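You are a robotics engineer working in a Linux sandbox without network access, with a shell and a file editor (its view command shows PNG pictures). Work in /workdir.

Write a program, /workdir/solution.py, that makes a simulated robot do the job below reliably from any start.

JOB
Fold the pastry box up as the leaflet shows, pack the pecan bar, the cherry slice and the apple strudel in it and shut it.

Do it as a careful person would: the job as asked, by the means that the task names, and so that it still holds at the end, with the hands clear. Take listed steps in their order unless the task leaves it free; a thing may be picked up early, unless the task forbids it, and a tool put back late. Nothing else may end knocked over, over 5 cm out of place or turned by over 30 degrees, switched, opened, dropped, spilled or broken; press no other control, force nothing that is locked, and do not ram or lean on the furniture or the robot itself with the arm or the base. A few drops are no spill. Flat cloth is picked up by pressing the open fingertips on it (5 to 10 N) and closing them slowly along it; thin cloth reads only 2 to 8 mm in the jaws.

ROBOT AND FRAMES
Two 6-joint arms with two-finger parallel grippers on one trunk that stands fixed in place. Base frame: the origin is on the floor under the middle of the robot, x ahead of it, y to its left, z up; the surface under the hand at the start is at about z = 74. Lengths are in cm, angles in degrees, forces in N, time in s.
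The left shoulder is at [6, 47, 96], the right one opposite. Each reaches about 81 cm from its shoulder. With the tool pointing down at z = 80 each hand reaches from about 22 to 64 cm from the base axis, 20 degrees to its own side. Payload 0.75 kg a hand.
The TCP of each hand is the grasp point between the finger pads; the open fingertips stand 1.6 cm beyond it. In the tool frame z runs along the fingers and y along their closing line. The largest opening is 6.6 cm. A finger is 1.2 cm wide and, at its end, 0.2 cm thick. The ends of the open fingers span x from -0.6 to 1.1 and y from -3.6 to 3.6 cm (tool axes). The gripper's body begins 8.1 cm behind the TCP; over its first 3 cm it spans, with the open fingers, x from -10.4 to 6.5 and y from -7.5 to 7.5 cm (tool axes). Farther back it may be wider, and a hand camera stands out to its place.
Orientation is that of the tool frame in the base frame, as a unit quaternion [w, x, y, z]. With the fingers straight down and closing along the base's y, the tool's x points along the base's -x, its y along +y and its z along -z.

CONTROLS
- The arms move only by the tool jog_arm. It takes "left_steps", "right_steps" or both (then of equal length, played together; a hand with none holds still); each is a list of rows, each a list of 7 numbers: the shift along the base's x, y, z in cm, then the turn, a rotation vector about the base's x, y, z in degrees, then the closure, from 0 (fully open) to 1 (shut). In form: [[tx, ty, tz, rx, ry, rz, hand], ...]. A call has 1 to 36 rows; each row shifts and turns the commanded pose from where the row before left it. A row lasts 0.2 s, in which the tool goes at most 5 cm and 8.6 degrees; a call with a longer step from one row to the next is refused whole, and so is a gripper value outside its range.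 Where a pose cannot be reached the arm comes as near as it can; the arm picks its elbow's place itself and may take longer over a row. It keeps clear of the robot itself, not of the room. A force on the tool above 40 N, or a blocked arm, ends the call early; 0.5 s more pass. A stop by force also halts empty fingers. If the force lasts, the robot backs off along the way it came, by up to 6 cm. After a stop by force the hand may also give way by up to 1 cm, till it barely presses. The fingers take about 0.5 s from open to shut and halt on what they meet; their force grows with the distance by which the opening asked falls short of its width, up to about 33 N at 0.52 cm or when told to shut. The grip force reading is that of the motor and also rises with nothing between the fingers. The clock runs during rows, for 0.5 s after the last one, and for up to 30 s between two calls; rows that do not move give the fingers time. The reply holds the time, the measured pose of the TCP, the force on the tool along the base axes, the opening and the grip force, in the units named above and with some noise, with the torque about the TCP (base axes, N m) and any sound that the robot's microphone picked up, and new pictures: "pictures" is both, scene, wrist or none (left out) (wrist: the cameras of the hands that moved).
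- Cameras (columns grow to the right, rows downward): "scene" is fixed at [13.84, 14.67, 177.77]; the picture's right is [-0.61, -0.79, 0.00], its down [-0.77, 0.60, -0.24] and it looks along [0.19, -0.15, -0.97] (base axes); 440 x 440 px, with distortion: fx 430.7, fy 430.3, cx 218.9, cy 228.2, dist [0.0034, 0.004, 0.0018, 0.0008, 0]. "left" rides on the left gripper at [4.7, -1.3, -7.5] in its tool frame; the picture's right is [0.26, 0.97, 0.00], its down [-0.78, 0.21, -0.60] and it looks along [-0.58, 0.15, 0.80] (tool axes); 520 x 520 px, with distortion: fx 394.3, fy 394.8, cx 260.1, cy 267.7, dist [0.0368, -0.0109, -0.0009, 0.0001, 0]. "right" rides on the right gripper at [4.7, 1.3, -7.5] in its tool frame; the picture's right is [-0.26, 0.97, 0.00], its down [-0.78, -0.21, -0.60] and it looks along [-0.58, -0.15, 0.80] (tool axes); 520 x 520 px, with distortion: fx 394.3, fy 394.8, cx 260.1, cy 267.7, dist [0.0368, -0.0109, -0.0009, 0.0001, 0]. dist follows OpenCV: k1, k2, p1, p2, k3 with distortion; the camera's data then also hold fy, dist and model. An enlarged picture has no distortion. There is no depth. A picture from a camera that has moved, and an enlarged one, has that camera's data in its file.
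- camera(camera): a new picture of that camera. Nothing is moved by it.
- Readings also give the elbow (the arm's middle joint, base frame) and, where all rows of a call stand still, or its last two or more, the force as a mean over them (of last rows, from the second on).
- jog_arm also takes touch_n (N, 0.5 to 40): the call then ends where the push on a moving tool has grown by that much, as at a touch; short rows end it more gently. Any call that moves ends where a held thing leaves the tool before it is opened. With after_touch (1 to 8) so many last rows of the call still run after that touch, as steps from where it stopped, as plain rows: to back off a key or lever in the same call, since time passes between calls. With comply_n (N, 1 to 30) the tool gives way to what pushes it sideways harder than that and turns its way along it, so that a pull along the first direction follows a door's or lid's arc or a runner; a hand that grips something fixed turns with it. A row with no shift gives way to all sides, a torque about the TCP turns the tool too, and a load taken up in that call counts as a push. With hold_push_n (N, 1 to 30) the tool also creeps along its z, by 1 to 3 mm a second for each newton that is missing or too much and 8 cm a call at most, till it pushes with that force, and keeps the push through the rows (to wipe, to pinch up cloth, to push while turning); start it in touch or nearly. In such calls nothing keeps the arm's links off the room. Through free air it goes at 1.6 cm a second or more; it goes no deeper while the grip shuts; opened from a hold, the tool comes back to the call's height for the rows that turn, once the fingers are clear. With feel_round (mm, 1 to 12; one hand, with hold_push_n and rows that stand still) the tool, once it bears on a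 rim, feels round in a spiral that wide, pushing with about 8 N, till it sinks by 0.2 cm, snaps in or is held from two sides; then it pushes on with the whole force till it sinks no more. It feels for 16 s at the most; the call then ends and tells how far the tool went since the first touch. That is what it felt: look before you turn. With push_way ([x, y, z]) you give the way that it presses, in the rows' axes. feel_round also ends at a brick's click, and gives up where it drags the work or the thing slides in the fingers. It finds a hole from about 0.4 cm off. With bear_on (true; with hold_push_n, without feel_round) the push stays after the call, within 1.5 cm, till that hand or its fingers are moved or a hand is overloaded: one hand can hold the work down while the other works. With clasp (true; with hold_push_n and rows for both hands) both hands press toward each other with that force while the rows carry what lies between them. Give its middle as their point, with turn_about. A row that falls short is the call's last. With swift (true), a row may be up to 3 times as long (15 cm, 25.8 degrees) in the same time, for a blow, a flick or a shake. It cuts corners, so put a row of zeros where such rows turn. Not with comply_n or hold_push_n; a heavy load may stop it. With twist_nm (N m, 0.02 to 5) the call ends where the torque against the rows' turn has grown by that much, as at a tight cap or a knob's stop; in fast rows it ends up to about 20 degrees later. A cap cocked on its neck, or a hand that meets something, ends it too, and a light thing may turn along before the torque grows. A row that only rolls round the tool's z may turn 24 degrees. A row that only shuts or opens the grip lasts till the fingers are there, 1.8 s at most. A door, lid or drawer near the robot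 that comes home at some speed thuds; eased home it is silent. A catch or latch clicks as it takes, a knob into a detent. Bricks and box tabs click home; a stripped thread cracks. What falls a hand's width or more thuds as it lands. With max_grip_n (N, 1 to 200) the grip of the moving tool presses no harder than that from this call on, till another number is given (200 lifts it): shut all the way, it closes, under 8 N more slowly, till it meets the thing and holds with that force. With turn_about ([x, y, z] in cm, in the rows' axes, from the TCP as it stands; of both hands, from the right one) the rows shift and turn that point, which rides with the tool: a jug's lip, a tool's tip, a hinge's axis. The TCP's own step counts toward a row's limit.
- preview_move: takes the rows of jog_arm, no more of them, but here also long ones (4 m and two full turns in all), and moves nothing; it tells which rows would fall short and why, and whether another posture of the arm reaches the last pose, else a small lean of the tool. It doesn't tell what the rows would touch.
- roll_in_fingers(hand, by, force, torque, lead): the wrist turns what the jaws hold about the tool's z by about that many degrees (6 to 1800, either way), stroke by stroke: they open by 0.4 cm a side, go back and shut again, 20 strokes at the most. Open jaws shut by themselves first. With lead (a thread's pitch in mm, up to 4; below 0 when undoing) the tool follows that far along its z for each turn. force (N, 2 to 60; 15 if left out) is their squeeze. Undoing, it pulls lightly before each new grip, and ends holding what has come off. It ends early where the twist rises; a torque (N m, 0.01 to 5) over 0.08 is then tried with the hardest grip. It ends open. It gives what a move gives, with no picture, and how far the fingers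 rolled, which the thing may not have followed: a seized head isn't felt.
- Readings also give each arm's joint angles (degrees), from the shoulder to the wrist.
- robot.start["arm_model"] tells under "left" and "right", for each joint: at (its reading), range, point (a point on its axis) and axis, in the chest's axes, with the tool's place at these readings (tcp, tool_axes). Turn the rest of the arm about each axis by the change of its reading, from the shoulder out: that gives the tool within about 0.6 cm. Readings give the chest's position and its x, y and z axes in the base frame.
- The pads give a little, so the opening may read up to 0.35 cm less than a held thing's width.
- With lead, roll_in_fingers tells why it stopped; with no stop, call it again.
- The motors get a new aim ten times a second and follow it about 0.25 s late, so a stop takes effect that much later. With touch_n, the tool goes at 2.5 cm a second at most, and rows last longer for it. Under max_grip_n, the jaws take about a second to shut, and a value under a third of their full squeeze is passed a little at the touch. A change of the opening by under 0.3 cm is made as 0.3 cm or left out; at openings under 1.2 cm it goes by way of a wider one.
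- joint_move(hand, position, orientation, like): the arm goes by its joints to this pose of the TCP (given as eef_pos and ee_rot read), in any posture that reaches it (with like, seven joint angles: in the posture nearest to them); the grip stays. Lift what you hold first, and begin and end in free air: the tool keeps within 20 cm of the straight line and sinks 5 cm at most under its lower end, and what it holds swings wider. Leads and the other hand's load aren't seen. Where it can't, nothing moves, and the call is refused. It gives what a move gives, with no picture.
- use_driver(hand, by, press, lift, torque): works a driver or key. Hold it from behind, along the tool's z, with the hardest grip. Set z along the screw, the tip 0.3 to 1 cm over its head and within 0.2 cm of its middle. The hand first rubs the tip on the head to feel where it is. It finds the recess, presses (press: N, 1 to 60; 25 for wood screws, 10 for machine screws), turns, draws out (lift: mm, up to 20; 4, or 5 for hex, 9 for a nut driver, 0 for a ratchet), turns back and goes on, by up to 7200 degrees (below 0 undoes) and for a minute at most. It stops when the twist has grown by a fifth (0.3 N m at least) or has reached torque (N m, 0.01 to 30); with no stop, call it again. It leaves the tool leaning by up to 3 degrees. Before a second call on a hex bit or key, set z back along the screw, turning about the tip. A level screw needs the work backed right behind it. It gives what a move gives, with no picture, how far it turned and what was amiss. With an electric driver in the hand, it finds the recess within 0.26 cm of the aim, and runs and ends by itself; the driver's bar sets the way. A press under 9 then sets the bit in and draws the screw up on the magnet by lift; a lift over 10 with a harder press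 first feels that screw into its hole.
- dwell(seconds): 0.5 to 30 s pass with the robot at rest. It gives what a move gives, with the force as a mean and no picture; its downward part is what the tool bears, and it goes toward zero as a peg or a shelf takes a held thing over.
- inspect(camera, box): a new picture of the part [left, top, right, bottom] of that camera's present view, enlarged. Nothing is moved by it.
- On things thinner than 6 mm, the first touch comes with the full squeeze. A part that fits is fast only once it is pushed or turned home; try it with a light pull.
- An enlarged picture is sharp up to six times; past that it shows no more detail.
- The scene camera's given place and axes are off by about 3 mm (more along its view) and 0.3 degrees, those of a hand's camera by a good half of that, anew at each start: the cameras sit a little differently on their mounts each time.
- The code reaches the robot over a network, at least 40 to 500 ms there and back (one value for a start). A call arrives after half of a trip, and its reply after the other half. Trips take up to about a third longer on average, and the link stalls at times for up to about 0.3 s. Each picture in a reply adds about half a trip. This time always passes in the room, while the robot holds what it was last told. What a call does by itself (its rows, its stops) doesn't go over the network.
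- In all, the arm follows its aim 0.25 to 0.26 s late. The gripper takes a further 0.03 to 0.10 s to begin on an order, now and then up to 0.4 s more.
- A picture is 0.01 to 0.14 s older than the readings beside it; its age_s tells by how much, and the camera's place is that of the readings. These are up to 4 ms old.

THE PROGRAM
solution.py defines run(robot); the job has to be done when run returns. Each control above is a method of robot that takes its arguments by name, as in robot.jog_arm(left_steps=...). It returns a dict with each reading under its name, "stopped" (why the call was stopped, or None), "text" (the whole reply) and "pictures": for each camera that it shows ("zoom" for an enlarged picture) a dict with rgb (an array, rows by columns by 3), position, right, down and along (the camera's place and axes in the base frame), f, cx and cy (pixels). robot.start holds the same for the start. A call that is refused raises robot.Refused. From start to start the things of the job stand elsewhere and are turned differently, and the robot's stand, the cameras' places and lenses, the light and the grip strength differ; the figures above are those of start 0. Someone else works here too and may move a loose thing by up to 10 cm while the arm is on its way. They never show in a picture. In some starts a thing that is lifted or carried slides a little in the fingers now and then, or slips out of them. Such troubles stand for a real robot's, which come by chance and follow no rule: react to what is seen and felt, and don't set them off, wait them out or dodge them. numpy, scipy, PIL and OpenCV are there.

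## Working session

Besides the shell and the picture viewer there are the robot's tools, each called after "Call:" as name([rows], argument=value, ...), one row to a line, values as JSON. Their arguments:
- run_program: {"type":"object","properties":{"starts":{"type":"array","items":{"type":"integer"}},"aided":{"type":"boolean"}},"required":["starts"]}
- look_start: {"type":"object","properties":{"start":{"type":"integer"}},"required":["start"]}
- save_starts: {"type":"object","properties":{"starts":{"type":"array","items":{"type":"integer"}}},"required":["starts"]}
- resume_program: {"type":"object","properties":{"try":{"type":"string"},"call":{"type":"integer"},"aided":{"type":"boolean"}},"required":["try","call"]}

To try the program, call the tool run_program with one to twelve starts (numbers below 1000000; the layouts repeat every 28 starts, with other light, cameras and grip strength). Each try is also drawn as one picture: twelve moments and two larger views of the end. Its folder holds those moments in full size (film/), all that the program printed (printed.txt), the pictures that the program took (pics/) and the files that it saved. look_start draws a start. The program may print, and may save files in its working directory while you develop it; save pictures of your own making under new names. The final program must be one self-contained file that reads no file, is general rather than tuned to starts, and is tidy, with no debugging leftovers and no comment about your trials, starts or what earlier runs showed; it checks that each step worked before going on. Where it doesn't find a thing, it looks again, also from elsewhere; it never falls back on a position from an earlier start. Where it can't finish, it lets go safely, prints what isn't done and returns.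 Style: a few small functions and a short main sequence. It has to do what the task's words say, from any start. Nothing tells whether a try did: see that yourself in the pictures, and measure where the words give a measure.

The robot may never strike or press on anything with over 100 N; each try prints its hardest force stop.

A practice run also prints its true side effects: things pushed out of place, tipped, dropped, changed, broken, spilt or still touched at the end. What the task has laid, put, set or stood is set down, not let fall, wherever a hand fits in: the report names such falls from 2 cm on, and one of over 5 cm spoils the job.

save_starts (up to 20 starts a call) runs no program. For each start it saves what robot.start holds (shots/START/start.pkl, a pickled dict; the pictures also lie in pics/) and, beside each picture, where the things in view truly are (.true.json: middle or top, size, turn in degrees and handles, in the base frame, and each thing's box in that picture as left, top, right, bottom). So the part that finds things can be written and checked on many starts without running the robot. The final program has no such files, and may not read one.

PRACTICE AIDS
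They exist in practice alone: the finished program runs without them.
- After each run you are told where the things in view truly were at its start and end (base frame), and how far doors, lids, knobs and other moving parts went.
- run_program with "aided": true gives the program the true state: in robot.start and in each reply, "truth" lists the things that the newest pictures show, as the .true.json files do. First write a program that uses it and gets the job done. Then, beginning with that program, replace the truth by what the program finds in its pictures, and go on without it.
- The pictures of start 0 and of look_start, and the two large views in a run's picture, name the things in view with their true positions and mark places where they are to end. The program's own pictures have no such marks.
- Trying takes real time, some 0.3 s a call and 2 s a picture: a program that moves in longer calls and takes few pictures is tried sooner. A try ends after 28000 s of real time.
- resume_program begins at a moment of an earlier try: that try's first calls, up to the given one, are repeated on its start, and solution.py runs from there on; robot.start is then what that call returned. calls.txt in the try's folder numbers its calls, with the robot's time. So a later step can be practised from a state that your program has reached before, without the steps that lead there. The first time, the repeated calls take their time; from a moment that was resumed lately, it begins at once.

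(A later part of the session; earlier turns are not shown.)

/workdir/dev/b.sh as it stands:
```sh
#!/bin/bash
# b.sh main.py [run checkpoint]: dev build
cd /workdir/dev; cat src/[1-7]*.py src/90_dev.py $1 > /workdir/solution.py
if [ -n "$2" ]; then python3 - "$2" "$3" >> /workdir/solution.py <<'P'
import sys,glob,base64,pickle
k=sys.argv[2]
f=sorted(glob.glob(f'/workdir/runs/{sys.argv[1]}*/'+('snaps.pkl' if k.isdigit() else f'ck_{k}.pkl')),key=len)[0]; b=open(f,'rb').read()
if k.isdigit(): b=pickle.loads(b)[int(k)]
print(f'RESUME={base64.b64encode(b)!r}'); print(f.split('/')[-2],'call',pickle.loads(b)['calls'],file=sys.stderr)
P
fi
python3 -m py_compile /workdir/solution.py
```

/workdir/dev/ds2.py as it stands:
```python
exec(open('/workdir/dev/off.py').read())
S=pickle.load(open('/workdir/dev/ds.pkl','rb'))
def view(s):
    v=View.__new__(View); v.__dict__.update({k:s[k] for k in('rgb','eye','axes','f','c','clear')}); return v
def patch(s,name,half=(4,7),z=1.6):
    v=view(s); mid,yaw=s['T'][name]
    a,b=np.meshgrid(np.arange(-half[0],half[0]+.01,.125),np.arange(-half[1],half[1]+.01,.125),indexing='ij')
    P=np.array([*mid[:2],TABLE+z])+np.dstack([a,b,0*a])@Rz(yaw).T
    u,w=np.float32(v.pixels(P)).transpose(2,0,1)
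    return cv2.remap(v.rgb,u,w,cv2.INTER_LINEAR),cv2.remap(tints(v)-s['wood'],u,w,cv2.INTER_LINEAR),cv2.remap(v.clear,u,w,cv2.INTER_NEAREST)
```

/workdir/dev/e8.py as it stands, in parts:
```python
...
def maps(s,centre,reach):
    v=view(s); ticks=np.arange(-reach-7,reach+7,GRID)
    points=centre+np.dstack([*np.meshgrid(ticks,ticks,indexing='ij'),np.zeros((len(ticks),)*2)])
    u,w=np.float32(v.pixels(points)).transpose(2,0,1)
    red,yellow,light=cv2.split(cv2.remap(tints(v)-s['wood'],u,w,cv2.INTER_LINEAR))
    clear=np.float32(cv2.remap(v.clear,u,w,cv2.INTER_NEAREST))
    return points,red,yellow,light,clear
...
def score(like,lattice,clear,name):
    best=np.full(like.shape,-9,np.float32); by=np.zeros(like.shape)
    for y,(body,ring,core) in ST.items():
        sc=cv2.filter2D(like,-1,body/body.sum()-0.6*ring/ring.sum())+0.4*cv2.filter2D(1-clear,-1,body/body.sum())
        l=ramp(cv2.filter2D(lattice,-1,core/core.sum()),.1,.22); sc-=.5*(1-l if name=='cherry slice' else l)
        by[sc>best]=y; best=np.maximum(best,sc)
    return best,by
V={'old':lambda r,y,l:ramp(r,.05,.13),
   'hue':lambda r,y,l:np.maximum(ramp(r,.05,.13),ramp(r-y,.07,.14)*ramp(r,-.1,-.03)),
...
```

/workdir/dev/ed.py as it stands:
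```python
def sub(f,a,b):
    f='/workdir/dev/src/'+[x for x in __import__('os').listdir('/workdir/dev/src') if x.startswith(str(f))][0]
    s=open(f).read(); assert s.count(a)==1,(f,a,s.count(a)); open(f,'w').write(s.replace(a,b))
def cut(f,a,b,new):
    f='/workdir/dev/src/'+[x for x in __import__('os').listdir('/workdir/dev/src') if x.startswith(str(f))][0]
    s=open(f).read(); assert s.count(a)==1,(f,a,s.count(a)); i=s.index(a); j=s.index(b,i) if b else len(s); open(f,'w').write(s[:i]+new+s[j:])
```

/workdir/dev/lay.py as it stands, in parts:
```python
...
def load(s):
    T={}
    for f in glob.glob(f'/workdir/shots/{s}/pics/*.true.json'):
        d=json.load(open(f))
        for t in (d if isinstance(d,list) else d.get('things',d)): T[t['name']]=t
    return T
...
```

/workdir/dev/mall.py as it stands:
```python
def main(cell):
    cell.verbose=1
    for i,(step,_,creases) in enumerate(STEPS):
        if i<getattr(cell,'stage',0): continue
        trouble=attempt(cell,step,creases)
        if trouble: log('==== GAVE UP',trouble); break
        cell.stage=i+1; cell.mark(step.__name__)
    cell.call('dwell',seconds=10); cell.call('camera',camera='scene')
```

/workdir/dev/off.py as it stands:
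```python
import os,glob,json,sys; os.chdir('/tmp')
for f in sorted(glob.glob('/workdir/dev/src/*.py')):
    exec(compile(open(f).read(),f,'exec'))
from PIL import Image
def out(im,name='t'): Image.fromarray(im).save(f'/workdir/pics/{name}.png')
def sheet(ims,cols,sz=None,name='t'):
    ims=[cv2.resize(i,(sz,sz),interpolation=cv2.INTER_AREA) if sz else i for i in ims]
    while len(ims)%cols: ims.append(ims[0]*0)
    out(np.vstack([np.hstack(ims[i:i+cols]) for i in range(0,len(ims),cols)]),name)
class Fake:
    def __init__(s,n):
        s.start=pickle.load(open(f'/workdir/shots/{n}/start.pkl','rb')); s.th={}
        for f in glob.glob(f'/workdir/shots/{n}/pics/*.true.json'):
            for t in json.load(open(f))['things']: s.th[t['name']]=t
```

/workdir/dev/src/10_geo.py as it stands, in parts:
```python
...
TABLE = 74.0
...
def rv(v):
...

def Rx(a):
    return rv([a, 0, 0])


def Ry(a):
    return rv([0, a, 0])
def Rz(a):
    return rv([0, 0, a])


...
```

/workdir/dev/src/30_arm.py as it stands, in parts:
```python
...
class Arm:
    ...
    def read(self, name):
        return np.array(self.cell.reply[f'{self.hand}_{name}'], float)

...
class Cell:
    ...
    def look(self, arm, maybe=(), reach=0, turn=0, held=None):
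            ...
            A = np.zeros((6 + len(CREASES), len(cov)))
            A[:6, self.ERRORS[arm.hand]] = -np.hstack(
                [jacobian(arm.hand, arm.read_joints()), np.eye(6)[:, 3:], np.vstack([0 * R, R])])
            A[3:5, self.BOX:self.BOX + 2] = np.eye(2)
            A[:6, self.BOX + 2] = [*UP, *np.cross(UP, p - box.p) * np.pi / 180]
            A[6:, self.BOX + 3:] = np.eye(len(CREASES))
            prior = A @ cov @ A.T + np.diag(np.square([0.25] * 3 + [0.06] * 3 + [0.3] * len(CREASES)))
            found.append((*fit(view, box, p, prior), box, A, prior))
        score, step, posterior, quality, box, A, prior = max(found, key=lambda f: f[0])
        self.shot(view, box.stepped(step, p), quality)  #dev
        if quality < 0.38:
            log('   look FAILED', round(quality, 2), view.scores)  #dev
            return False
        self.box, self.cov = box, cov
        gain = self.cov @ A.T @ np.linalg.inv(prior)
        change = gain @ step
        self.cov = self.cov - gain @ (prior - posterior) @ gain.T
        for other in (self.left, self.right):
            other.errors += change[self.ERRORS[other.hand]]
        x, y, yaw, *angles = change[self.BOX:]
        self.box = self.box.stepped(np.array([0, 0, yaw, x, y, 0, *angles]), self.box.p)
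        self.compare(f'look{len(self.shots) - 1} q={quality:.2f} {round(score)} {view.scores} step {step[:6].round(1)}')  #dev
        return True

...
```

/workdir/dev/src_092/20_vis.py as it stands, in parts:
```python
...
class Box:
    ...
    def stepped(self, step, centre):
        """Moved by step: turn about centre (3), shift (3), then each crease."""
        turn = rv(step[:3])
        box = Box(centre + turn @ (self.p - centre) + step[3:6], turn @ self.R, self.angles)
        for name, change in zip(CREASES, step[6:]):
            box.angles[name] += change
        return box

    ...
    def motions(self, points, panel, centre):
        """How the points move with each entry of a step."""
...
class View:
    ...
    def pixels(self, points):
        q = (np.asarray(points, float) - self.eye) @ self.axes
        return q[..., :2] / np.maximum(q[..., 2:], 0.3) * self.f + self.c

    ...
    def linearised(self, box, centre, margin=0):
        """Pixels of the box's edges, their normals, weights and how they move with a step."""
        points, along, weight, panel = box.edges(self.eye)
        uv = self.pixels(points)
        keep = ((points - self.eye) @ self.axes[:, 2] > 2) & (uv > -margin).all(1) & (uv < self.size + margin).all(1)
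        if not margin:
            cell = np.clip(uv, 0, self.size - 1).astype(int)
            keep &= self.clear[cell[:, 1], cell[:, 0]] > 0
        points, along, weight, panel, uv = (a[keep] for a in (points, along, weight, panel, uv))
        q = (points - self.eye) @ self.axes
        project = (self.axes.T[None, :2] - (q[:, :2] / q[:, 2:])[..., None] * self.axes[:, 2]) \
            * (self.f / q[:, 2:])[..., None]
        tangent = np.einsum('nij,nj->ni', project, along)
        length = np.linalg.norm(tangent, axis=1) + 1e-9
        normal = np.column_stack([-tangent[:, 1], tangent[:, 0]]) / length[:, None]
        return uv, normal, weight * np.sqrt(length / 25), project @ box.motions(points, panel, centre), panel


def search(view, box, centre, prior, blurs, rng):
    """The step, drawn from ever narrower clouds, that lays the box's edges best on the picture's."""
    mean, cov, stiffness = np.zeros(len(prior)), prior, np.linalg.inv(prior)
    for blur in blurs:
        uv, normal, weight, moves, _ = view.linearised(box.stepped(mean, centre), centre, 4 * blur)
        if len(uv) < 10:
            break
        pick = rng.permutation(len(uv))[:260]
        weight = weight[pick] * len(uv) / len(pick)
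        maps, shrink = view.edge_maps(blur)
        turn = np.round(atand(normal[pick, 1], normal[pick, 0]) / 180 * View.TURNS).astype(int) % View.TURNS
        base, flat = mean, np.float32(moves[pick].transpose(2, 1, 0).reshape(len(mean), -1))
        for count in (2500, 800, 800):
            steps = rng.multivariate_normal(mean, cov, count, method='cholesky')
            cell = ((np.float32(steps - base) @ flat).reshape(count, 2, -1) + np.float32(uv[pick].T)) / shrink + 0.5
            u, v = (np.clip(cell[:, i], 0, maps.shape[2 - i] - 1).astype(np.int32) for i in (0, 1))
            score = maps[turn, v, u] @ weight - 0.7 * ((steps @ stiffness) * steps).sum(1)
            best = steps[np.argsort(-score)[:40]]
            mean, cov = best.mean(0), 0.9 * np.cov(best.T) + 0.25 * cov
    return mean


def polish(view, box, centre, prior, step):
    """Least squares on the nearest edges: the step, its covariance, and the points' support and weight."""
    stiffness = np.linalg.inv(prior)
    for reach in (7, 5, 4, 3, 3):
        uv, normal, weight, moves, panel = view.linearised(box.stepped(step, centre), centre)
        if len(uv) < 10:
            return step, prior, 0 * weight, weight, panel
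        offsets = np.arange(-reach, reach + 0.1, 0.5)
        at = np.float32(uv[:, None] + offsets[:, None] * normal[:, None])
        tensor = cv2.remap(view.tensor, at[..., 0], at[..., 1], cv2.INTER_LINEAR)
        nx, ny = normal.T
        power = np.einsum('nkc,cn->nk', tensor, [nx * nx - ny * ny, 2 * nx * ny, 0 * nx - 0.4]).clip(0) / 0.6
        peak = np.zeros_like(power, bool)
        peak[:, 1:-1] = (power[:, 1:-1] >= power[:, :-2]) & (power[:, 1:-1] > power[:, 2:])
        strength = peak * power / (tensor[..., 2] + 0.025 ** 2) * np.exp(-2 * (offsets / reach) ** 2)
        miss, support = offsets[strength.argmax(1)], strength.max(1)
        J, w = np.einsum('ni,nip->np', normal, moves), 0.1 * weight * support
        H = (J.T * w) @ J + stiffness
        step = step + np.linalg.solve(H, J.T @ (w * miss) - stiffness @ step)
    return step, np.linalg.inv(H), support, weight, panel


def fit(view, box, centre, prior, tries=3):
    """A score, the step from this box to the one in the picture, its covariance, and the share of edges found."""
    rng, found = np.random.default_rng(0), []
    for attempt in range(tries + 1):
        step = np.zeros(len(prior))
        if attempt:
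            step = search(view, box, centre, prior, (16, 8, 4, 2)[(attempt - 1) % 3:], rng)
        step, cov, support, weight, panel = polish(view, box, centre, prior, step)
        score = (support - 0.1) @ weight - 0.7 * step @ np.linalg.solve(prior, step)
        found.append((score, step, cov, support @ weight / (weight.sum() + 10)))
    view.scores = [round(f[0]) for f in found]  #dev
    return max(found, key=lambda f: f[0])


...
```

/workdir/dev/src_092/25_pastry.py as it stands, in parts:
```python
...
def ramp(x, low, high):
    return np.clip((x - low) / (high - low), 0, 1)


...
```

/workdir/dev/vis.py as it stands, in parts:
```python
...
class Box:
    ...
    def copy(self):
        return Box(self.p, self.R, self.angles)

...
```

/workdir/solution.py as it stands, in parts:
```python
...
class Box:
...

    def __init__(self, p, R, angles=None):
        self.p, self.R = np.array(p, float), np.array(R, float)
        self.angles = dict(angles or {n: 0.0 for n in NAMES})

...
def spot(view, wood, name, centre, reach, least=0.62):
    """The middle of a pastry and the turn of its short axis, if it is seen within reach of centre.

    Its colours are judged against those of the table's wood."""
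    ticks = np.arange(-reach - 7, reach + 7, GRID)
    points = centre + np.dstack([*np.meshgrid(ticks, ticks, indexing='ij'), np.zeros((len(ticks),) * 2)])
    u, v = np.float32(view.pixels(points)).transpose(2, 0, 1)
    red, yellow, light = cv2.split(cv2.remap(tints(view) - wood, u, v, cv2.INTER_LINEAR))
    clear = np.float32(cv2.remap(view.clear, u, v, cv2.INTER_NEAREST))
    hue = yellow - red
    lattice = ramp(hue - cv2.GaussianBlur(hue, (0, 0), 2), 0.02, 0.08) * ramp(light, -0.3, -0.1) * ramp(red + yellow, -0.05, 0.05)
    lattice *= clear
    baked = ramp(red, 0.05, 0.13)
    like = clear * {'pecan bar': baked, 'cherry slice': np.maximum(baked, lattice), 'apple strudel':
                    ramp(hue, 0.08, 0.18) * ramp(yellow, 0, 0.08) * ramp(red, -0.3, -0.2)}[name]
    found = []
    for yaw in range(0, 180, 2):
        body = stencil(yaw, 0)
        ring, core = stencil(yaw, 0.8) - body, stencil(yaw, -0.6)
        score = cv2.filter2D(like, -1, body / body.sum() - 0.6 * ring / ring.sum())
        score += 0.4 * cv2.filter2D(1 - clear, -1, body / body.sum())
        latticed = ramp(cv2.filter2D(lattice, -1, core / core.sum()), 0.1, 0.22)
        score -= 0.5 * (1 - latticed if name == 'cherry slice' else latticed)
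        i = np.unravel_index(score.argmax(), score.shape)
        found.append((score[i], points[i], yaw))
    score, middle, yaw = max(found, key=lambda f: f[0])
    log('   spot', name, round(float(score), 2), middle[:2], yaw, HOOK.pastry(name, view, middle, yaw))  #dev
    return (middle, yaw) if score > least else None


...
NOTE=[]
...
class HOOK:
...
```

```bash
cd /workdir/dev; cat > e9.py <<'E'
exec(open('/workdir/dev/ds2.py').read())
R=pickle.load(open('/workdir/dev/e8.pkl','rb'))
k='mix'
g=[r for r in R if r['vis']>.85]
lo=sorted(g,key=lambda r:r[k][0])[:6]; hi=sorted(R,key=lambda r:-r[k][1])[:6]
ims=[]
for r in lo+hi:
    s=S[r['i']]; v=view(s); im=s['rgb'].copy()
    cv2.circle(im,tuple(int(x) for x in v.pixels(r[k][5])),10,(0,0,255),2)
    print(s['run'],s['call'],round(r['dist']),round(r['vis'],2),{q:np.round(r[q][:2],2).tolist() for q in ('old','hue2','mix')})
    ims.append(im)
sheet(ims,4,340)
E
python3 e9.py
```

```text
083_start3 709 31 1.0 {'old': [0.46000000834465027, 0.4699999988079071], 'hue2': [0.6800000071525574, 0.4099999964237213], 'mix': [0.6299999952316284, 0.41999998688697815]}
083_start3 729 31 1.0 {'old': [0.4699999988079071, 0.4699999988079071], 'hue2': [0.6800000071525574, 0.4099999964237213], 'mix': [0.6399999856948853, 0.4099999964237213]}
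083_start3 749 31 1.0 {'old': [0.46000000834465027, 0.4699999988079071], 'hue2': [0.6800000071525574, 0.4000000059604645], 'mix': [0.6399999856948853, 0.4000000059604645]}
083_start3 739 31 1.0 {'old': [0.4699999988079071, 0.4699999988079071], 'hue2': [0.6899999976158142, 0.4099999964237213], 'mix': [0.6399999856948853, 0.4099999964237213]}
095_start19 777 30 1.0 {'old': [0.6600000262260437, 0.46000000834465027], 'hue2': [0.5600000023841858, 0.41999998688697815], 'mix': [0.6499999761581421, 0.41999998688697815]}
083_start3 759 31 1.0 {'old': [0.4699999988079071, 0.4699999988079071], 'hue2': [0.6899999976158142, 0.4099999964237213], 'mix': [0.6499999761581421, 0.4099999964237213]}
095_start41 892 30 0.2 {'old': [-9.0, 0.6700000166893005], 'hue2': [-9.0, 0.5799999833106995], 'mix': [-9.0, 0.6100000143051147]}
095_start36 796 30 0.5 {'old': [0.6200000047683716, 0.4699999988079071], 'hue2': [0.800000011920929, 0.5299999713897705], 'mix': [0.800000011920929, 0.5400000214576721]}
095_start34 941 47 0.99 {'old': [0.5199999809265137, 0.46000000834465027], 'hue2': [0.8700000047683716, 0.5099999904632568], 'mix': [0.8700000047683716, 0.5199999809265137]}
095_start34 973 47 0.99 {'old': [0.5299999713897705, 0.46000000834465027], 'hue2': [0.8799999952316284, 0.5099999904632568], 'mix': [0.8700000047683716, 0.5199999809265137]}
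095_start34 909 47 0.99 {'old': [0.5199999809265137, 0.46000000834465027], 'hue2': [0.8799999952316284, 0.5199999809265137], 'mix': [0.8700000047683716, 0.5199999809265137]}
095_start1 1044 48 0.26 {'old': [0.44999998807907104, 0.44999998807907104], 'hue2': [0.5, 0.5], 'mix': [0.5099999904632568, 0.5099999904632568]}
```

View /workdir/pics/t.png

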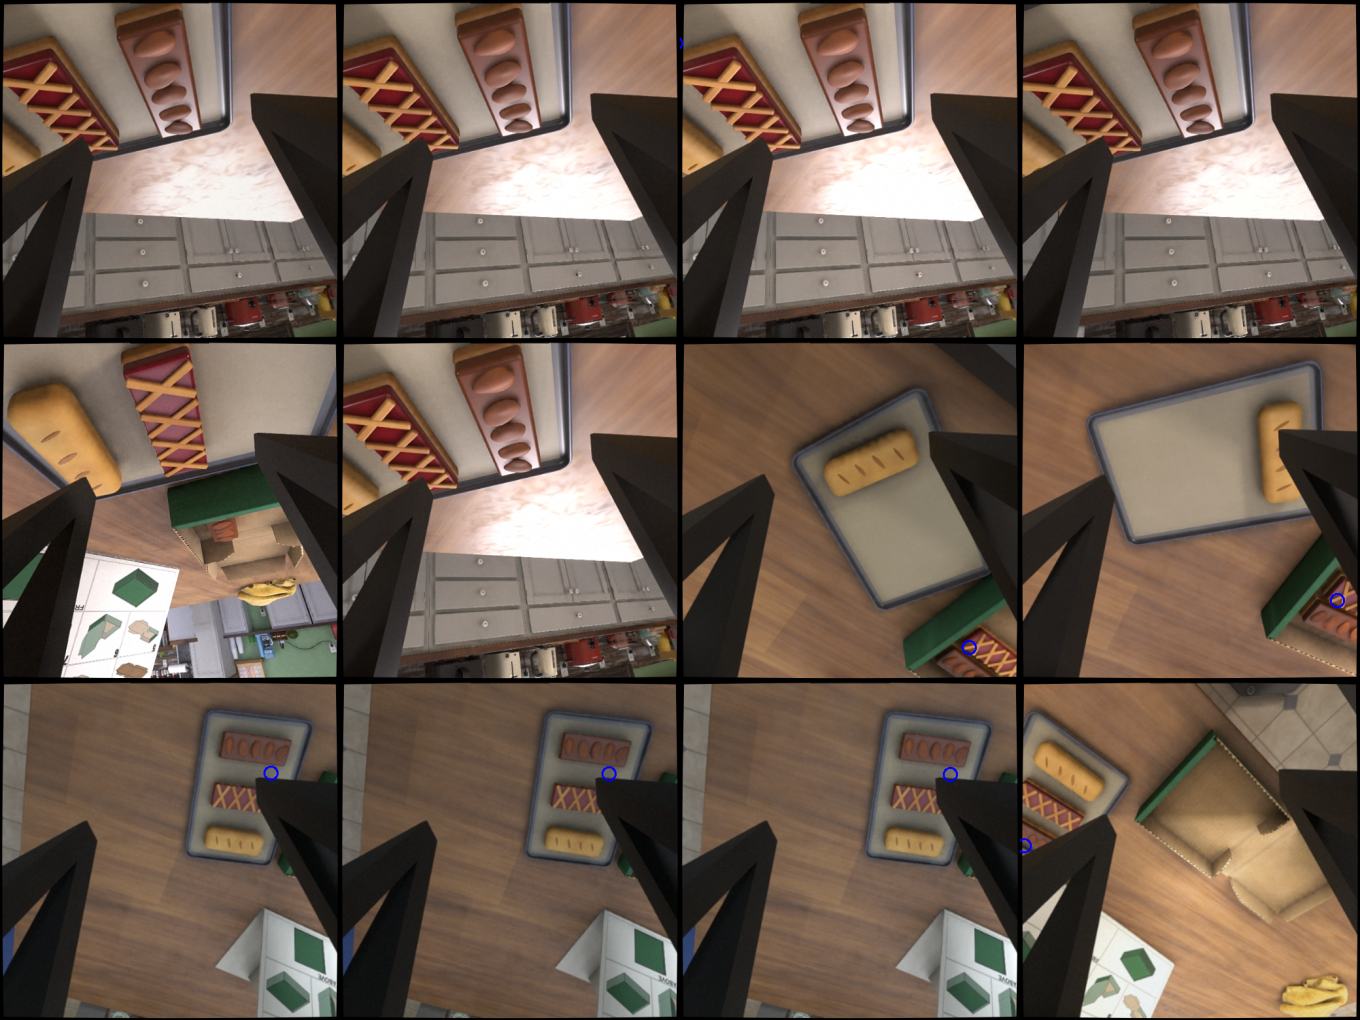

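```bash
cd /workdir/dev; cat > e10.py <<'E'
src=open('/workdir/dev/e8.py').read(); exec(src[:src.index("V={'old'")])
name=sys.argv[1]
if name=='cherry slice':
    V={'old':lambda r,y,l,L:np.maximum(ramp(r,.05,.13),L),'mix':lambda r,y,l,L:np.maximum(ramp(r-.6*y,.05,.12),L),
       'both':lambda r,y,l,L:np.maximum(np.maximum(ramp(r-.6*y,.05,.12),ramp(r,.05,.13)),L)}
else:
    V={'old':lambda r,y,l,L:ramp(y-r,.08,.18)*ramp(y,0,.08)*ramp(r,-.3,-.2),'b':lambda r,y,l,L:ramp(y-r,.06,.14)*ramp(y,0,.08)*ramp(r,-.3,-.2),
       'c':lambda r,y,l,L:ramp(y-.5*r,.07,.15)*ramp(r,-.3,-.2)}
R=[]
for i,s in enumerate(S):
    if name not in s['T'] or s['run'][:3] in('074','075','081','083') : continue
    d=s['axes'][:,2]; centre=s['eye']+d*(TABLE+1.6-s['eye'][2])/d[2]; dist=np.linalg.norm(centre-s['eye'])
    points,red,yellow,light,clear=maps(s,centre,min(22,dist/2+3))
    hue=yellow-red
    lattice=ramp(hue-cv2.GaussianBlur(hue,(0,0),2),.02,.08)*ramp(light,-.3,-.1)*ramp(red+yellow,-.05,.05)*clear
    mid,yaw=s['T'][name]; rel=(points-[*mid[:2],TABLE+1.6])@Rz(yaw)
    near=(np.abs(rel[...,0])<1.2)&(np.abs(rel[...,1])<1.8); far=(np.abs(rel[...,0])>3)|(np.abs(rel[...,1])>8)
    body=(np.abs(rel[...,0])<1.9)&(np.abs(rel[...,1])<5)
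    vis=clear[body].sum()/(15.2*40) if name in s['fresh'] else 0
    row=dict(i=i,vis=vis,dist=dist,down=d[2])
    for k,f in V.items():
        b,by=score(np.float32(f(red,yellow,light,lattice))*clear,lattice,clear,name)
        t=np.where(near,b,-9); j=np.unravel_index(t.argmax(),t.shape); fl=np.where(far,b,-9); jf=np.unravel_index(fl.argmax(),t.shape)
        row[k]=(float(t[j]),float(fl[jf]),rel[j][0],rel[j][1],(by[j]-yaw+90)%180-90,points[jf])
    R.append(row)
pickle.dump(R,open(f'/workdir/dev/e10_{name[:5]}.pkl','wb'))
for k in V:
    g=[r for r in R if r['vis']>.85]
    print(name,k,len(g),'true',np.percentile([r[k][0] for r in g],[0,2,10,50,90]),'false',np.percentile([r[k][1] for r in R],[50,90,98,100]),'err',np.array([r[k][2:5] for r in g]).std(0))
E
export OMP_NUM_THREADS=1; (python3 e10.py 'cherry slice' > /tmp/c.txt 2>&1 &  python3 e10.py 'apple strudel' > /tmp/a.txt 2>&1; wait); cat /tmp/c.txt /tmp/a.txt
```

```text
cherry slice old 168 true [0.65 0.68 0.73 0.89 0.94] false [0.3  0.52 0.63 0.67] err [0.36 0.36 1.71]
cherry slice mix 168 true [0.67 0.72 0.82 0.89 0.92] false [0.39 0.52 0.6  0.62] err [0.36 0.32 1.62]
cherry slice both 168 true [0.65 0.68 0.73 0.89 0.94] false [0.36 0.53 0.64 0.68] err [0.37 0.35 1.72]
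apple strudel old 162 true [0.69 0.71 0.75 0.82 0.9 ] false [0.41 0.47 0.53 0.61] err [0.43 0.35 2.59]
apple strudel b 162 true [0.64 0.66 0.74 0.81 0.89] false [0.43 0.53 0.61 0.7 ] err [0.46 0.37 2.78]
apple strudel c 162 true [0.69 0.71 0.74 0.83 0.9 ] false [0.41 0.47 0.53 0.61] err [0.43 0.37 2.7 ]
```

```bash
cd /workdir/dev; python3 - <<'E'
from ed import *
sub(25,"baked = ramp(red, 0.05, 0.13)","baked = ramp(red - 0.6 * yellow, 0.05, 0.12)")
E
cat > fin.py <<'E'
"""Builds the final program: the sources without their #dev lines."""
import ast, builtins, glob, re, sys
text = ''
for f in sorted(glob.glob('/workdir/dev/src/[1-7]*.py')):
    text += ''.join(l for l in open(f) if not l.rstrip().endswith('#dev')).strip('\n') + '\n\n\n'
text = re.sub(r'\n{4,}', '\n\n\n', text).rstrip('\n') + '\n'
tree = ast.parse(text)
defined, used = set(), set()
for n in ast.walk(tree):
    if isinstance(n, (ast.FunctionDef, ast.ClassDef)): defined.add(n.name)
    elif isinstance(n, ast.Name): (defined if isinstance(n.ctx, ast.Store) else used).add(n.id)
    elif isinstance(n, ast.Attribute): (defined if isinstance(n.ctx, ast.Store) else used).add('.' + n.attr)
    elif isinstance(n, ast.arg): defined.add(n.arg)
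    elif isinstance(n, ast.alias): defined.add(n.asname or n.name)
    elif isinstance(n, ast.ExceptHandler) and n.name: defined.add(n.name)
print('undefined', sorted(u for u in used if u[0] != '.' and u not in defined and not hasattr(builtins, u)))
print('unused', sorted(d for d in defined if d not in used and '.' + d not in used and d not in ('_', 'run', '__init__')))
for fn in ast.walk(tree):
    if isinstance(fn, ast.FunctionDef):
        names = [n for n in ast.walk(fn) if isinstance(n, ast.Name)]
        local = {n.id for n in names if isinstance(n.ctx, ast.Store)} | {a.arg for a in fn.args.args}
        left = local - {n.id for n in names if isinstance(n.ctx, ast.Load)} - {'_'}
        if left: print('  unused in', fn.name, left)
print('dev words', re.findall(r'#dev|\bmark\(|\bshot\(|\btrace\(|HOOK|NOTE|truth|\blog\(\'|open\(', text))
print(text.count('\n'), 'lines; longest', max(map(len, text.split('\n'))))
open(sys.argv[1] if len(sys.argv) > 1 else '/workdir/solution.py', 'w').write(text)
E
python3 fin.py /workdir/dev/final.py; ./b.sh mall.py; cat dry.py | head -30
```

```text
undefined []
unused ['Rx']
  unused in fit {'panel'}
  unused in look {'score'}
dev words []
1608 lines; longest 130
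exec(open('/workdir/dev/off.py').read())
# kinematic dry run: perfect arms, perfect sight
def dry(n,verbose=0):
    f=Fake(n); c=HOOK.cell=Cell(f); th=f.th; stat={}; cur=['']
    t=th['pastry box']; P={k:(np.array([*th[k]['centre'][:2],75.6]),th[k]['yaw']) for k in PASTRIES if k in th}
    if len(P)<3:
        import lay; 
        k=list(P)[0]; i=list(PASTRIES).index(k)
        for j,m in enumerate(PASTRIES): P.setdefault(m,(P[k][0]+7.4*(j-i)*Rz(P[k][1])[:,0],P[k][1]))
    body=np.array([(x,y,z) for z in(-8.1,-11) for x,y in((2.9,7.5),(2.9,-7.5),(-2.1,7.5),(-2.1,-7.5),(6.5,3),(6.5,-3),(-10.4,3),(-10.4,-3))])
    def note(k,v):
        import inspect as I
        names=[fr.function for fr in I.stack(0) if fr.function in('slide','carry','crease','fold_ear','lift_front','roll_front','press_tabs','hold','take_pastry','lay_pastry','shut_lid','survey','park')]
        key=(k,(names[0] if names else cur[0])+(CUR[0] if names[:1] in(['crease'],['fold_ear']) else '')); stat[key]=min(stat.get(key,99),v)
    def play(arm,path,load=None,**o):
        lw=min(leeway(q) for q,_ in path); note('lee',lw)
        if lw<-1: raise Trouble(f'{arm.hand} reach {lw:.0f} {path[int(np.argmin([leeway(q) for q,_ in path]))][0].round()}')
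        st=pa=99
        for q,g in path[::2]+path[-1:]:
            p,R=arm.true(q); w=6.6*(1-g); pts=np.vstack([body]+[finger_corners(s,w)[:4]*(1-t)+t*np.array([(x,s*y,-8.1) for x in(-2.1,2.9) for y in(3,7.5)]) for s in(1,-1) for t in (0,.25,.5)])@R.T+p
            st=min(st,np.maximum(pts[:,0]-17.5,pts[:,2]-82.8).min())
            if cur[0] not in('pack_pastries','shut_box'):
                for m,(mid,yaw) in P.items():
                    d=np.abs((pts-mid)@Rz(yaw))-[2,5,1.6]; pa=min(pa,d.max(1).min())
                    if V and d.max(1).min()<.6: print(m,d.max(1).argmin(),pts[d.max(1).argmin()],R[:,2])
                d=np.abs((pts-P['cherry slice'][0]+1.1*UP)@Rz(P['cherry slice'][1]))-[12,8,.6]; pa=min(pa,d.max(1).min())
        note('stand',st); note('tray',pa)
        arm.q,arm.grip=path[-1]
        if load is not None: arm.load=load
        return True
```

```bash
cd /workdir/dev; python3 - <<'E'
from ed import *
sub(10,"def Rx(a):\n    return rv([a, 0, 0])\n\n\n","")
sub(20,"        uv, normal, weight, moves, panel = view.linearised(box.stepped(step, centre), centre)\n","        uv, normal, weight, moves = view.linearised(box.stepped(step, centre), centre)\n")
sub(20,"return step, prior, 0 * weight, weight, panel","return step, prior, 0 * weight, weight")
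sub(20,"return step, np.linalg.inv(H), support, weight, panel","return step, np.linalg.inv(H), support, weight")
sub(20,"step, cov, support, weight, panel = polish","step, cov, support, weight = polish")
sub(20,"uv, normal, weight, moves, _ = view.linearised","uv, normal, weight, moves = view.linearised")
sub(20,"project @ box.motions(points, panel, centre), panel","project @ box.motions(points, panel, centre)")
sub(30,"score, step, posterior, quality, box, A, prior = max(found","_, step, posterior, quality, box, A, prior = max(found")
sub(30,"q={quality:.2f} {round(score)} {view.scores}","q={quality:.2f} {round(_)} {view.scores}")
E
echo 'def Rx(a): return rv([a,0,0])' >> src/90_dev.py; python3 fin.py /workdir/dev/final.py; ./b.sh mall.py; timeout 500 python3 dry.py 2>&1 | tail -4 | cut -c1-200
```

```text
undefined []
unused []
dev words []
1604 lines; longest 130
24 (39,14.5,-11|8.5) (39,10.0,0|9.8) (41,4.0,0|6.1)  
25 (39,15.5,-11|3.7) (39,10.0,0|5.8) (41,4.0,0|3.0)  
26 (39,14.5,-11|11.0) (39,10.0,0|12.2) (41,4.0,0|9.8)  
27 (39,14.5,-11|23.9) (39,10.0,0|25.1) (41,4.0,0|23.6)  
```

Call:
run_program(starts=[28,33,39,42,43,44,45,46,49,50,51,52], aided=true)

```text
start 28: the program ran to its end; ended at 1797 s after 1068 calls; force stops 0; side effects: none; picture: runs/096_start28/film.png
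truly, at the start (base frame, cm): pastry box middle [35.0, 13.6, 74.1], turned 14.0 degrees; pecan bar middle [49.4, -17.7, 75.6], turned -166.0 degrees; pastry box inside top [35.0, 13.8, 74.3], turned 14.0 degrees; cherry slice middle [42.3, -19.5, 75.5], turned -166.0 degrees; apple strudel middle [35.1, -21.3, 75.8], turned -168.0 degrees; baking tray middle [42.3, -19.5, 74.5], turned -166.0 degrees; pastry box front wall middle [37.7, 2.8, 74.1], turned to -0.0 degrees (shut 90.0, open 0.0); pastry box left side middle [24.7, 11.0, 74.1], turned to 0.0 degrees (shut 90.0, open 0.0); pastry box wall top middle [38.4, 0.3, 74.1], turned to -0.0 degrees (shut 90.0, open 0.0); pastry box left front ear middle [27.5, -0.1, 74.1], turned to -0.0 degrees (shut 90.0, open 0.0); pastry box right side middle [45.4, 16.2, 74.1], turned to 0.0 degrees (shut 90.0, open 0.0); pastry box inner wall middle [39.0, -2.2, 74.1], turned to -0.0 degrees (shut 90.0, open 0.0); pastry box back wall middle [32.3, 24.4, 74.1], turned to -0.0 degrees (shut 90.0, open 0.0); pastry box right front ear middle [48.1, 5.1, 74.1], turned to -0.0 degrees (shut 90.0, open 0.0); pastry box left back ear middle [22.0, 21.8, 74.1], turned to 0.0 degrees (shut 90.0, open 0.0); pastry box right back ear middle [42.6, 27.0, 74.1], turned to 0.0 degrees (shut 90.0, open 0.0)
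truly, at the end (base frame, cm): pastry box middle [42.3, 0.9, 74.1], turned -4.0 degrees; pastry box inside top [42.3, 1.1, 74.3], turned -4.0 degrees; baking tray middle [42.3, -19.5, 74.5], turned -166.0 degrees; pastry box wall top middle [41.7, -7.6, 78.7], turned to 85.7 degrees (shut 90.0, open 0.0); pastry box back wall middle [42.9, 9.8, 76.4], turned to 90.9 degrees (shut 90.0, open 0.0); pastry box front wall middle [41.7, -8.0, 76.4], turned to 89.4 degrees (shut 90.0, open 0.0); pastry box inner wall middle [41.7, -7.3, 76.5], turned to 93.4 degrees (shut 90.0, open 0.0); pastry box left lid wing middle [34.3, 1.7, 76.6], turned to 87.6 degrees (shut 90.0, open 0.0); pastry box left side middle [33.9, 1.5, 76.4], turned to 89.6 degrees (shut 90.0, open 0.0); pastry box lid middle [42.3, 1.4, 78.4], turned to 91.1 degrees (shut 90.0, open 0.0)
truly, parts that move: pastry box front wall turns from 90 (shut) to 0 (open) degrees: -0 at the start, -0.1 to 94.5 on the way, 89.4 at the end; pastry box left side turns from 90 (shut) to 0 (open) degrees: 0 at the start, 0 to 135.3 on the way, 89.6 at the end; pastry box wall top turns from 90 (shut) to 0 (open) degrees: -0 at the start, -0 to 86.6 on the way, 85.7 at the end; pastry box left front ear turns from 90 (shut) to 0 (open) degrees: -0 at the start, -1.8 to 172 on the way, 89.6 at the end; pastry box right side turns from 90 (shut) to 0 (open) degrees: 0 at the start, 0 to 129.5 on the way, 89.6 at the end; pastry box inner wall turns from 90 (shut) to 0 (open) degrees: -0 at the start, -0 to 124.7 on the way, 93.4 at the end; pastry box back wall turns from 90 (shut) to 0 (open) degrees: -0 at the start, -1.6 to 91.1 on the way, 90.9 at the end; pastry box right front ear turns from 90 (shut) to 0 (open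) degrees: -0 at the start, -0.1 to 172 on the way, 89.6 at the end

start 33: the program ran to its end; ended at 1992 s after 885 calls; force stops 0; side effects: none; picture: runs/096_start33/film.png
truly, at the start (base frame, cm): pastry box middle [41.4, 11.9, 74.1], turned -32.0 degrees; pecan bar middle [54.4, -28.5, 75.6], turned -166.0 degrees; pastry box inside top [41.5, 12.0, 74.3], turned -32.0 degrees; cherry slice middle [47.3, -30.4, 75.5], turned -166.0 degrees; apple strudel middle [40.1, -32.3, 75.8], turned -168.0 degrees; pastry box front wall middle [35.5, 2.4, 74.1], turned to -0.0 degrees (shut 90.0, open 0.0); pastry box wall top middle [34.2, 0.2, 74.1], turned to -0.0 degrees (shut 90.0, open 0.0); baking tray middle [47.3, -30.4, 74.5], turned -165.0 degrees; pastry box inner wall middle [32.8, -2.0, 74.1], turned to -0.0 degrees (shut 90.0, open 0.0); pastry box left front ear middle [26.3, 7.8, 74.1], turned to -0.0 degrees (shut 90.0, open 0.0); pastry box right front ear middle [44.5, -3.4, 74.1], turned to -0.0 degrees (shut 90.0, open 0.0); pastry box left side middle [32.3, 17.5, 74.1], turned to 0.0 degrees (shut 90.0, open 0.0); pastry box right side middle [50.5, 6.3, 74.1], turned to 0.0 degrees (shut 90.0, open 0.0); pastry box back wall middle [47.3, 21.4, 74.1], turned to -0.0 degrees (shut 90.0, open 0.0); pastry box left back ear middle [38.2, 26.9, 74.1], turned to 0.0 degrees (shut 90.0, open 0.0); pastry box right back ear middle [56.3, 15.8, 74.1], turned to 0.0 degrees (shut 90.0, open 0.0)
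truly, at the end (base frame, cm): pastry box inside top [40.9, 3.0, 74.3], turned 2.0 degrees; baking tray middle [47.3, -30.4, 74.5], turned -165.0 degrees; pastry box back wall middle [40.6, 11.7, 76.4], turned to 90.7 degrees (shut 90.0, open 0.0); pastry box wall top middle [41.2, -5.8, 78.7], turned to 85.1 degrees (shut 90.0, open 0.0); pastry box front wall middle [41.2, -6.1, 76.4], turned to 89.4 degrees (shut 90.0, open 0.0); pastry box inner wall middle [41.2, -5.4, 76.5], turned to 93.9 degrees (shut 90.0, open 0.0); pastry box lid middle [40.9, 3.3, 78.3], turned to 91.5 degrees (shut 90.0, open 0.0); pastry box left lid wing middle [32.9, 2.8, 76.6], turned to 87.6 degrees (shut 90.0, open 0.0); pastry box left side middle [32.5, 2.5, 76.4], turned to 89.6 degrees (shut 90.0, open 0.0); pastry box lid flap middle [41.2, -4.9, 76.2], turned to 94.3 degrees (shut 90.0, open 0.0); pastry box right lid wing middle [48.9, 3.3, 76.6], turned to 87.6 degrees (shut 90.0, open 0.0); pastry box right side middle [49.3, 3.1, 76.4], turned to 89.6 degrees (shut 90.0, open 0.0)
truly, parts that move: pastry box front wall turns from 90 (shut) to 0 (open) degrees: -0 at the start, -0.1 to 92.7 on the way, 89.4 at the end; pastry box wall top turns from 90 (shut) to 0 (open) degrees: -0 at the start, -0 to 86.8 on the way, 85.1 at the end; pastry box inner wall turns from 90 (shut) to 0 (open) degrees: -0 at the start, -0 to 122.8 on the way, 93.9 at the end; pastry box left front ear turns from 90 (shut) to 0 (open) degrees: -0 at the start, -0.1 to 172 on the way, 89.6 at the end; pastry box right front ear turns from 90 (shut) to 0 (open) degrees: -0 at the start, -0.3 to 172 on the way, 89.6 at the end; pastry box left side turns from 90 (shut) to 0 (open) degrees: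 0 at the start, 0 to 133.8 on the way, 89.6 at the end; pastry box right side turns from 90 (shut) to 0 (open) degrees: 0 at the start, 0 to 134.2 on the way, 89.6 at the end; pastry box back wall turns from 90 (shut) to 0 (open) degrees: -0 at the start, -1.4 to 91.1 on the way, 90.7 at the end

start 39: the program ran to its end; ended at 1658 s after 862 calls; force stops 0; side effects: none; picture: runs/096_start39/film.png
truly, at the start (base frame, cm): pastry box middle [35.3, 18.9, 74.1], turned -12.0 degrees; pecan bar middle [39.3, -21.8, 75.6], turned -163.0 degrees; pastry box inside top [35.3, 19.0, 74.3], turned -12.0 degrees; cherry slice middle [32.3, -24.1, 75.5], turned -162.0 degrees; apple strudel middle [25.2, -26.4, 75.8], turned -165.0 degrees; baking tray middle [32.3, -24.1, 74.5], turned -162.0 degrees; pastry box wall top middle [32.3, 5.4, 74.1], turned to -0.0 degrees (shut 90.0, open 0.0); pastry box inner wall middle [31.8, 2.9, 74.1], turned to -0.0 degrees (shut 90.0, open 0.0); pastry box front wall middle [32.9, 7.9, 74.1], turned to -0.0 degrees (shut 90.0, open 0.0); pastry box left front ear middle [22.4, 10.0, 74.1], turned to -0.0 degrees (shut 90.0, open 0.0); pastry box right front ear middle [43.2, 5.4, 74.1], turned to -0.0 degrees (shut 90.0, open 0.0); pastry box left side middle [24.9, 21.2, 74.1], turned to 0.0 degrees (shut 90.0, open 0.0); pastry box right side middle [45.7, 16.5, 74.1], turned to 0.0 degrees (shut 90.0, open 0.0); pastry box back wall middle [37.7, 29.8, 74.1], turned to -0.0 degrees (shut 90.0, open 0.0); pastry box left back ear middle [27.3, 32.0, 74.1], turned to 0.0 degrees (shut 90.0, open 0.0); pastry box right back ear middle [48.1, 27.4, 74.1], turned to 0.0 degrees (shut 90.0, open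 0.0)
truly, at the end (base frame, cm): pastry box middle [41.3, 2.4, 74.1], turned -2.0 degrees; pastry box inside top [41.3, 2.5, 74.3], turned -2.0 degrees; baking tray middle [32.3, -24.1, 74.5], turned -162.0 degrees; pastry box back wall middle [41.6, 11.2, 76.4], turned to 90.7 degrees (shut 90.0, open 0.0); pastry box wall top middle [41.0, -6.2, 78.7], turned to 86.4 degrees (shut 90.0, open 0.0); pastry box front wall middle [40.9, -6.6, 76.4], turned to 89.4 degrees (shut 90.0, open 0.0); pastry box inner wall middle [41.0, -5.9, 76.5], turned to 92.7 degrees (shut 90.0, open 0.0); pastry box left lid wing middle [33.3, 2.9, 76.6], turned to 87.6 degrees (shut 90.0, open 0.0); pastry box lid flap middle [41.0, -5.5, 76.2], turned to 91.0 degrees (shut 90.0, open 0.0); pastry box left side middle [32.9, 2.7, 76.4], turned to 89.5 degrees (shut 90.0, open 0.0); pastry box lid middle [41.3, 2.8, 78.3], turned to 91.6 degrees (shut 90.0, open 0.0)
truly, parts that move: pastry box wall top turns from 90 (shut) to 0 (open) degrees: -0 at the start, -0 to 87.8 on the way, 86.4 at the end; pastry box inner wall turns from 90 (shut) to 0 (open) degrees: -0 at the start, -0.1 to 131.4 on the way, 92.7 at the end; pastry box front wall turns from 90 (shut) to 0 (open) degrees: -0 at the start, -0.1 to 90.7 on the way, 89.4 at the end; pastry box left front ear turns from 90 (shut) to 0 (open) degrees: -0 at the start, -1.7 to 172 on the way, 89.6 at the end; pastry box right front ear turns from 90 (shut) to 0 (open) degrees: -0 at the start, -2.6 to 172 on the way, 89.6 at the end; pastry box left side turns from 90 (shut) to 0 (open) degrees: 0 at the start, 0 to 135.2 on the way, 89.5 at the end; pastry box right side turns from 90 (shut) to 0 (open) degrees: 0 at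 the start, 0 to 135.8 on the way, 89.5 at the end; pastry box back wall turns from 90 (shut) to 0 (open) degrees: -0 at the start, -1.6 to 90.9 on the way, 90.7 at the end

start 42: the program ran to its end; ended at 1588 s after 894 calls; force stops 0; side effects: none; picture: runs/096_start42/film.png
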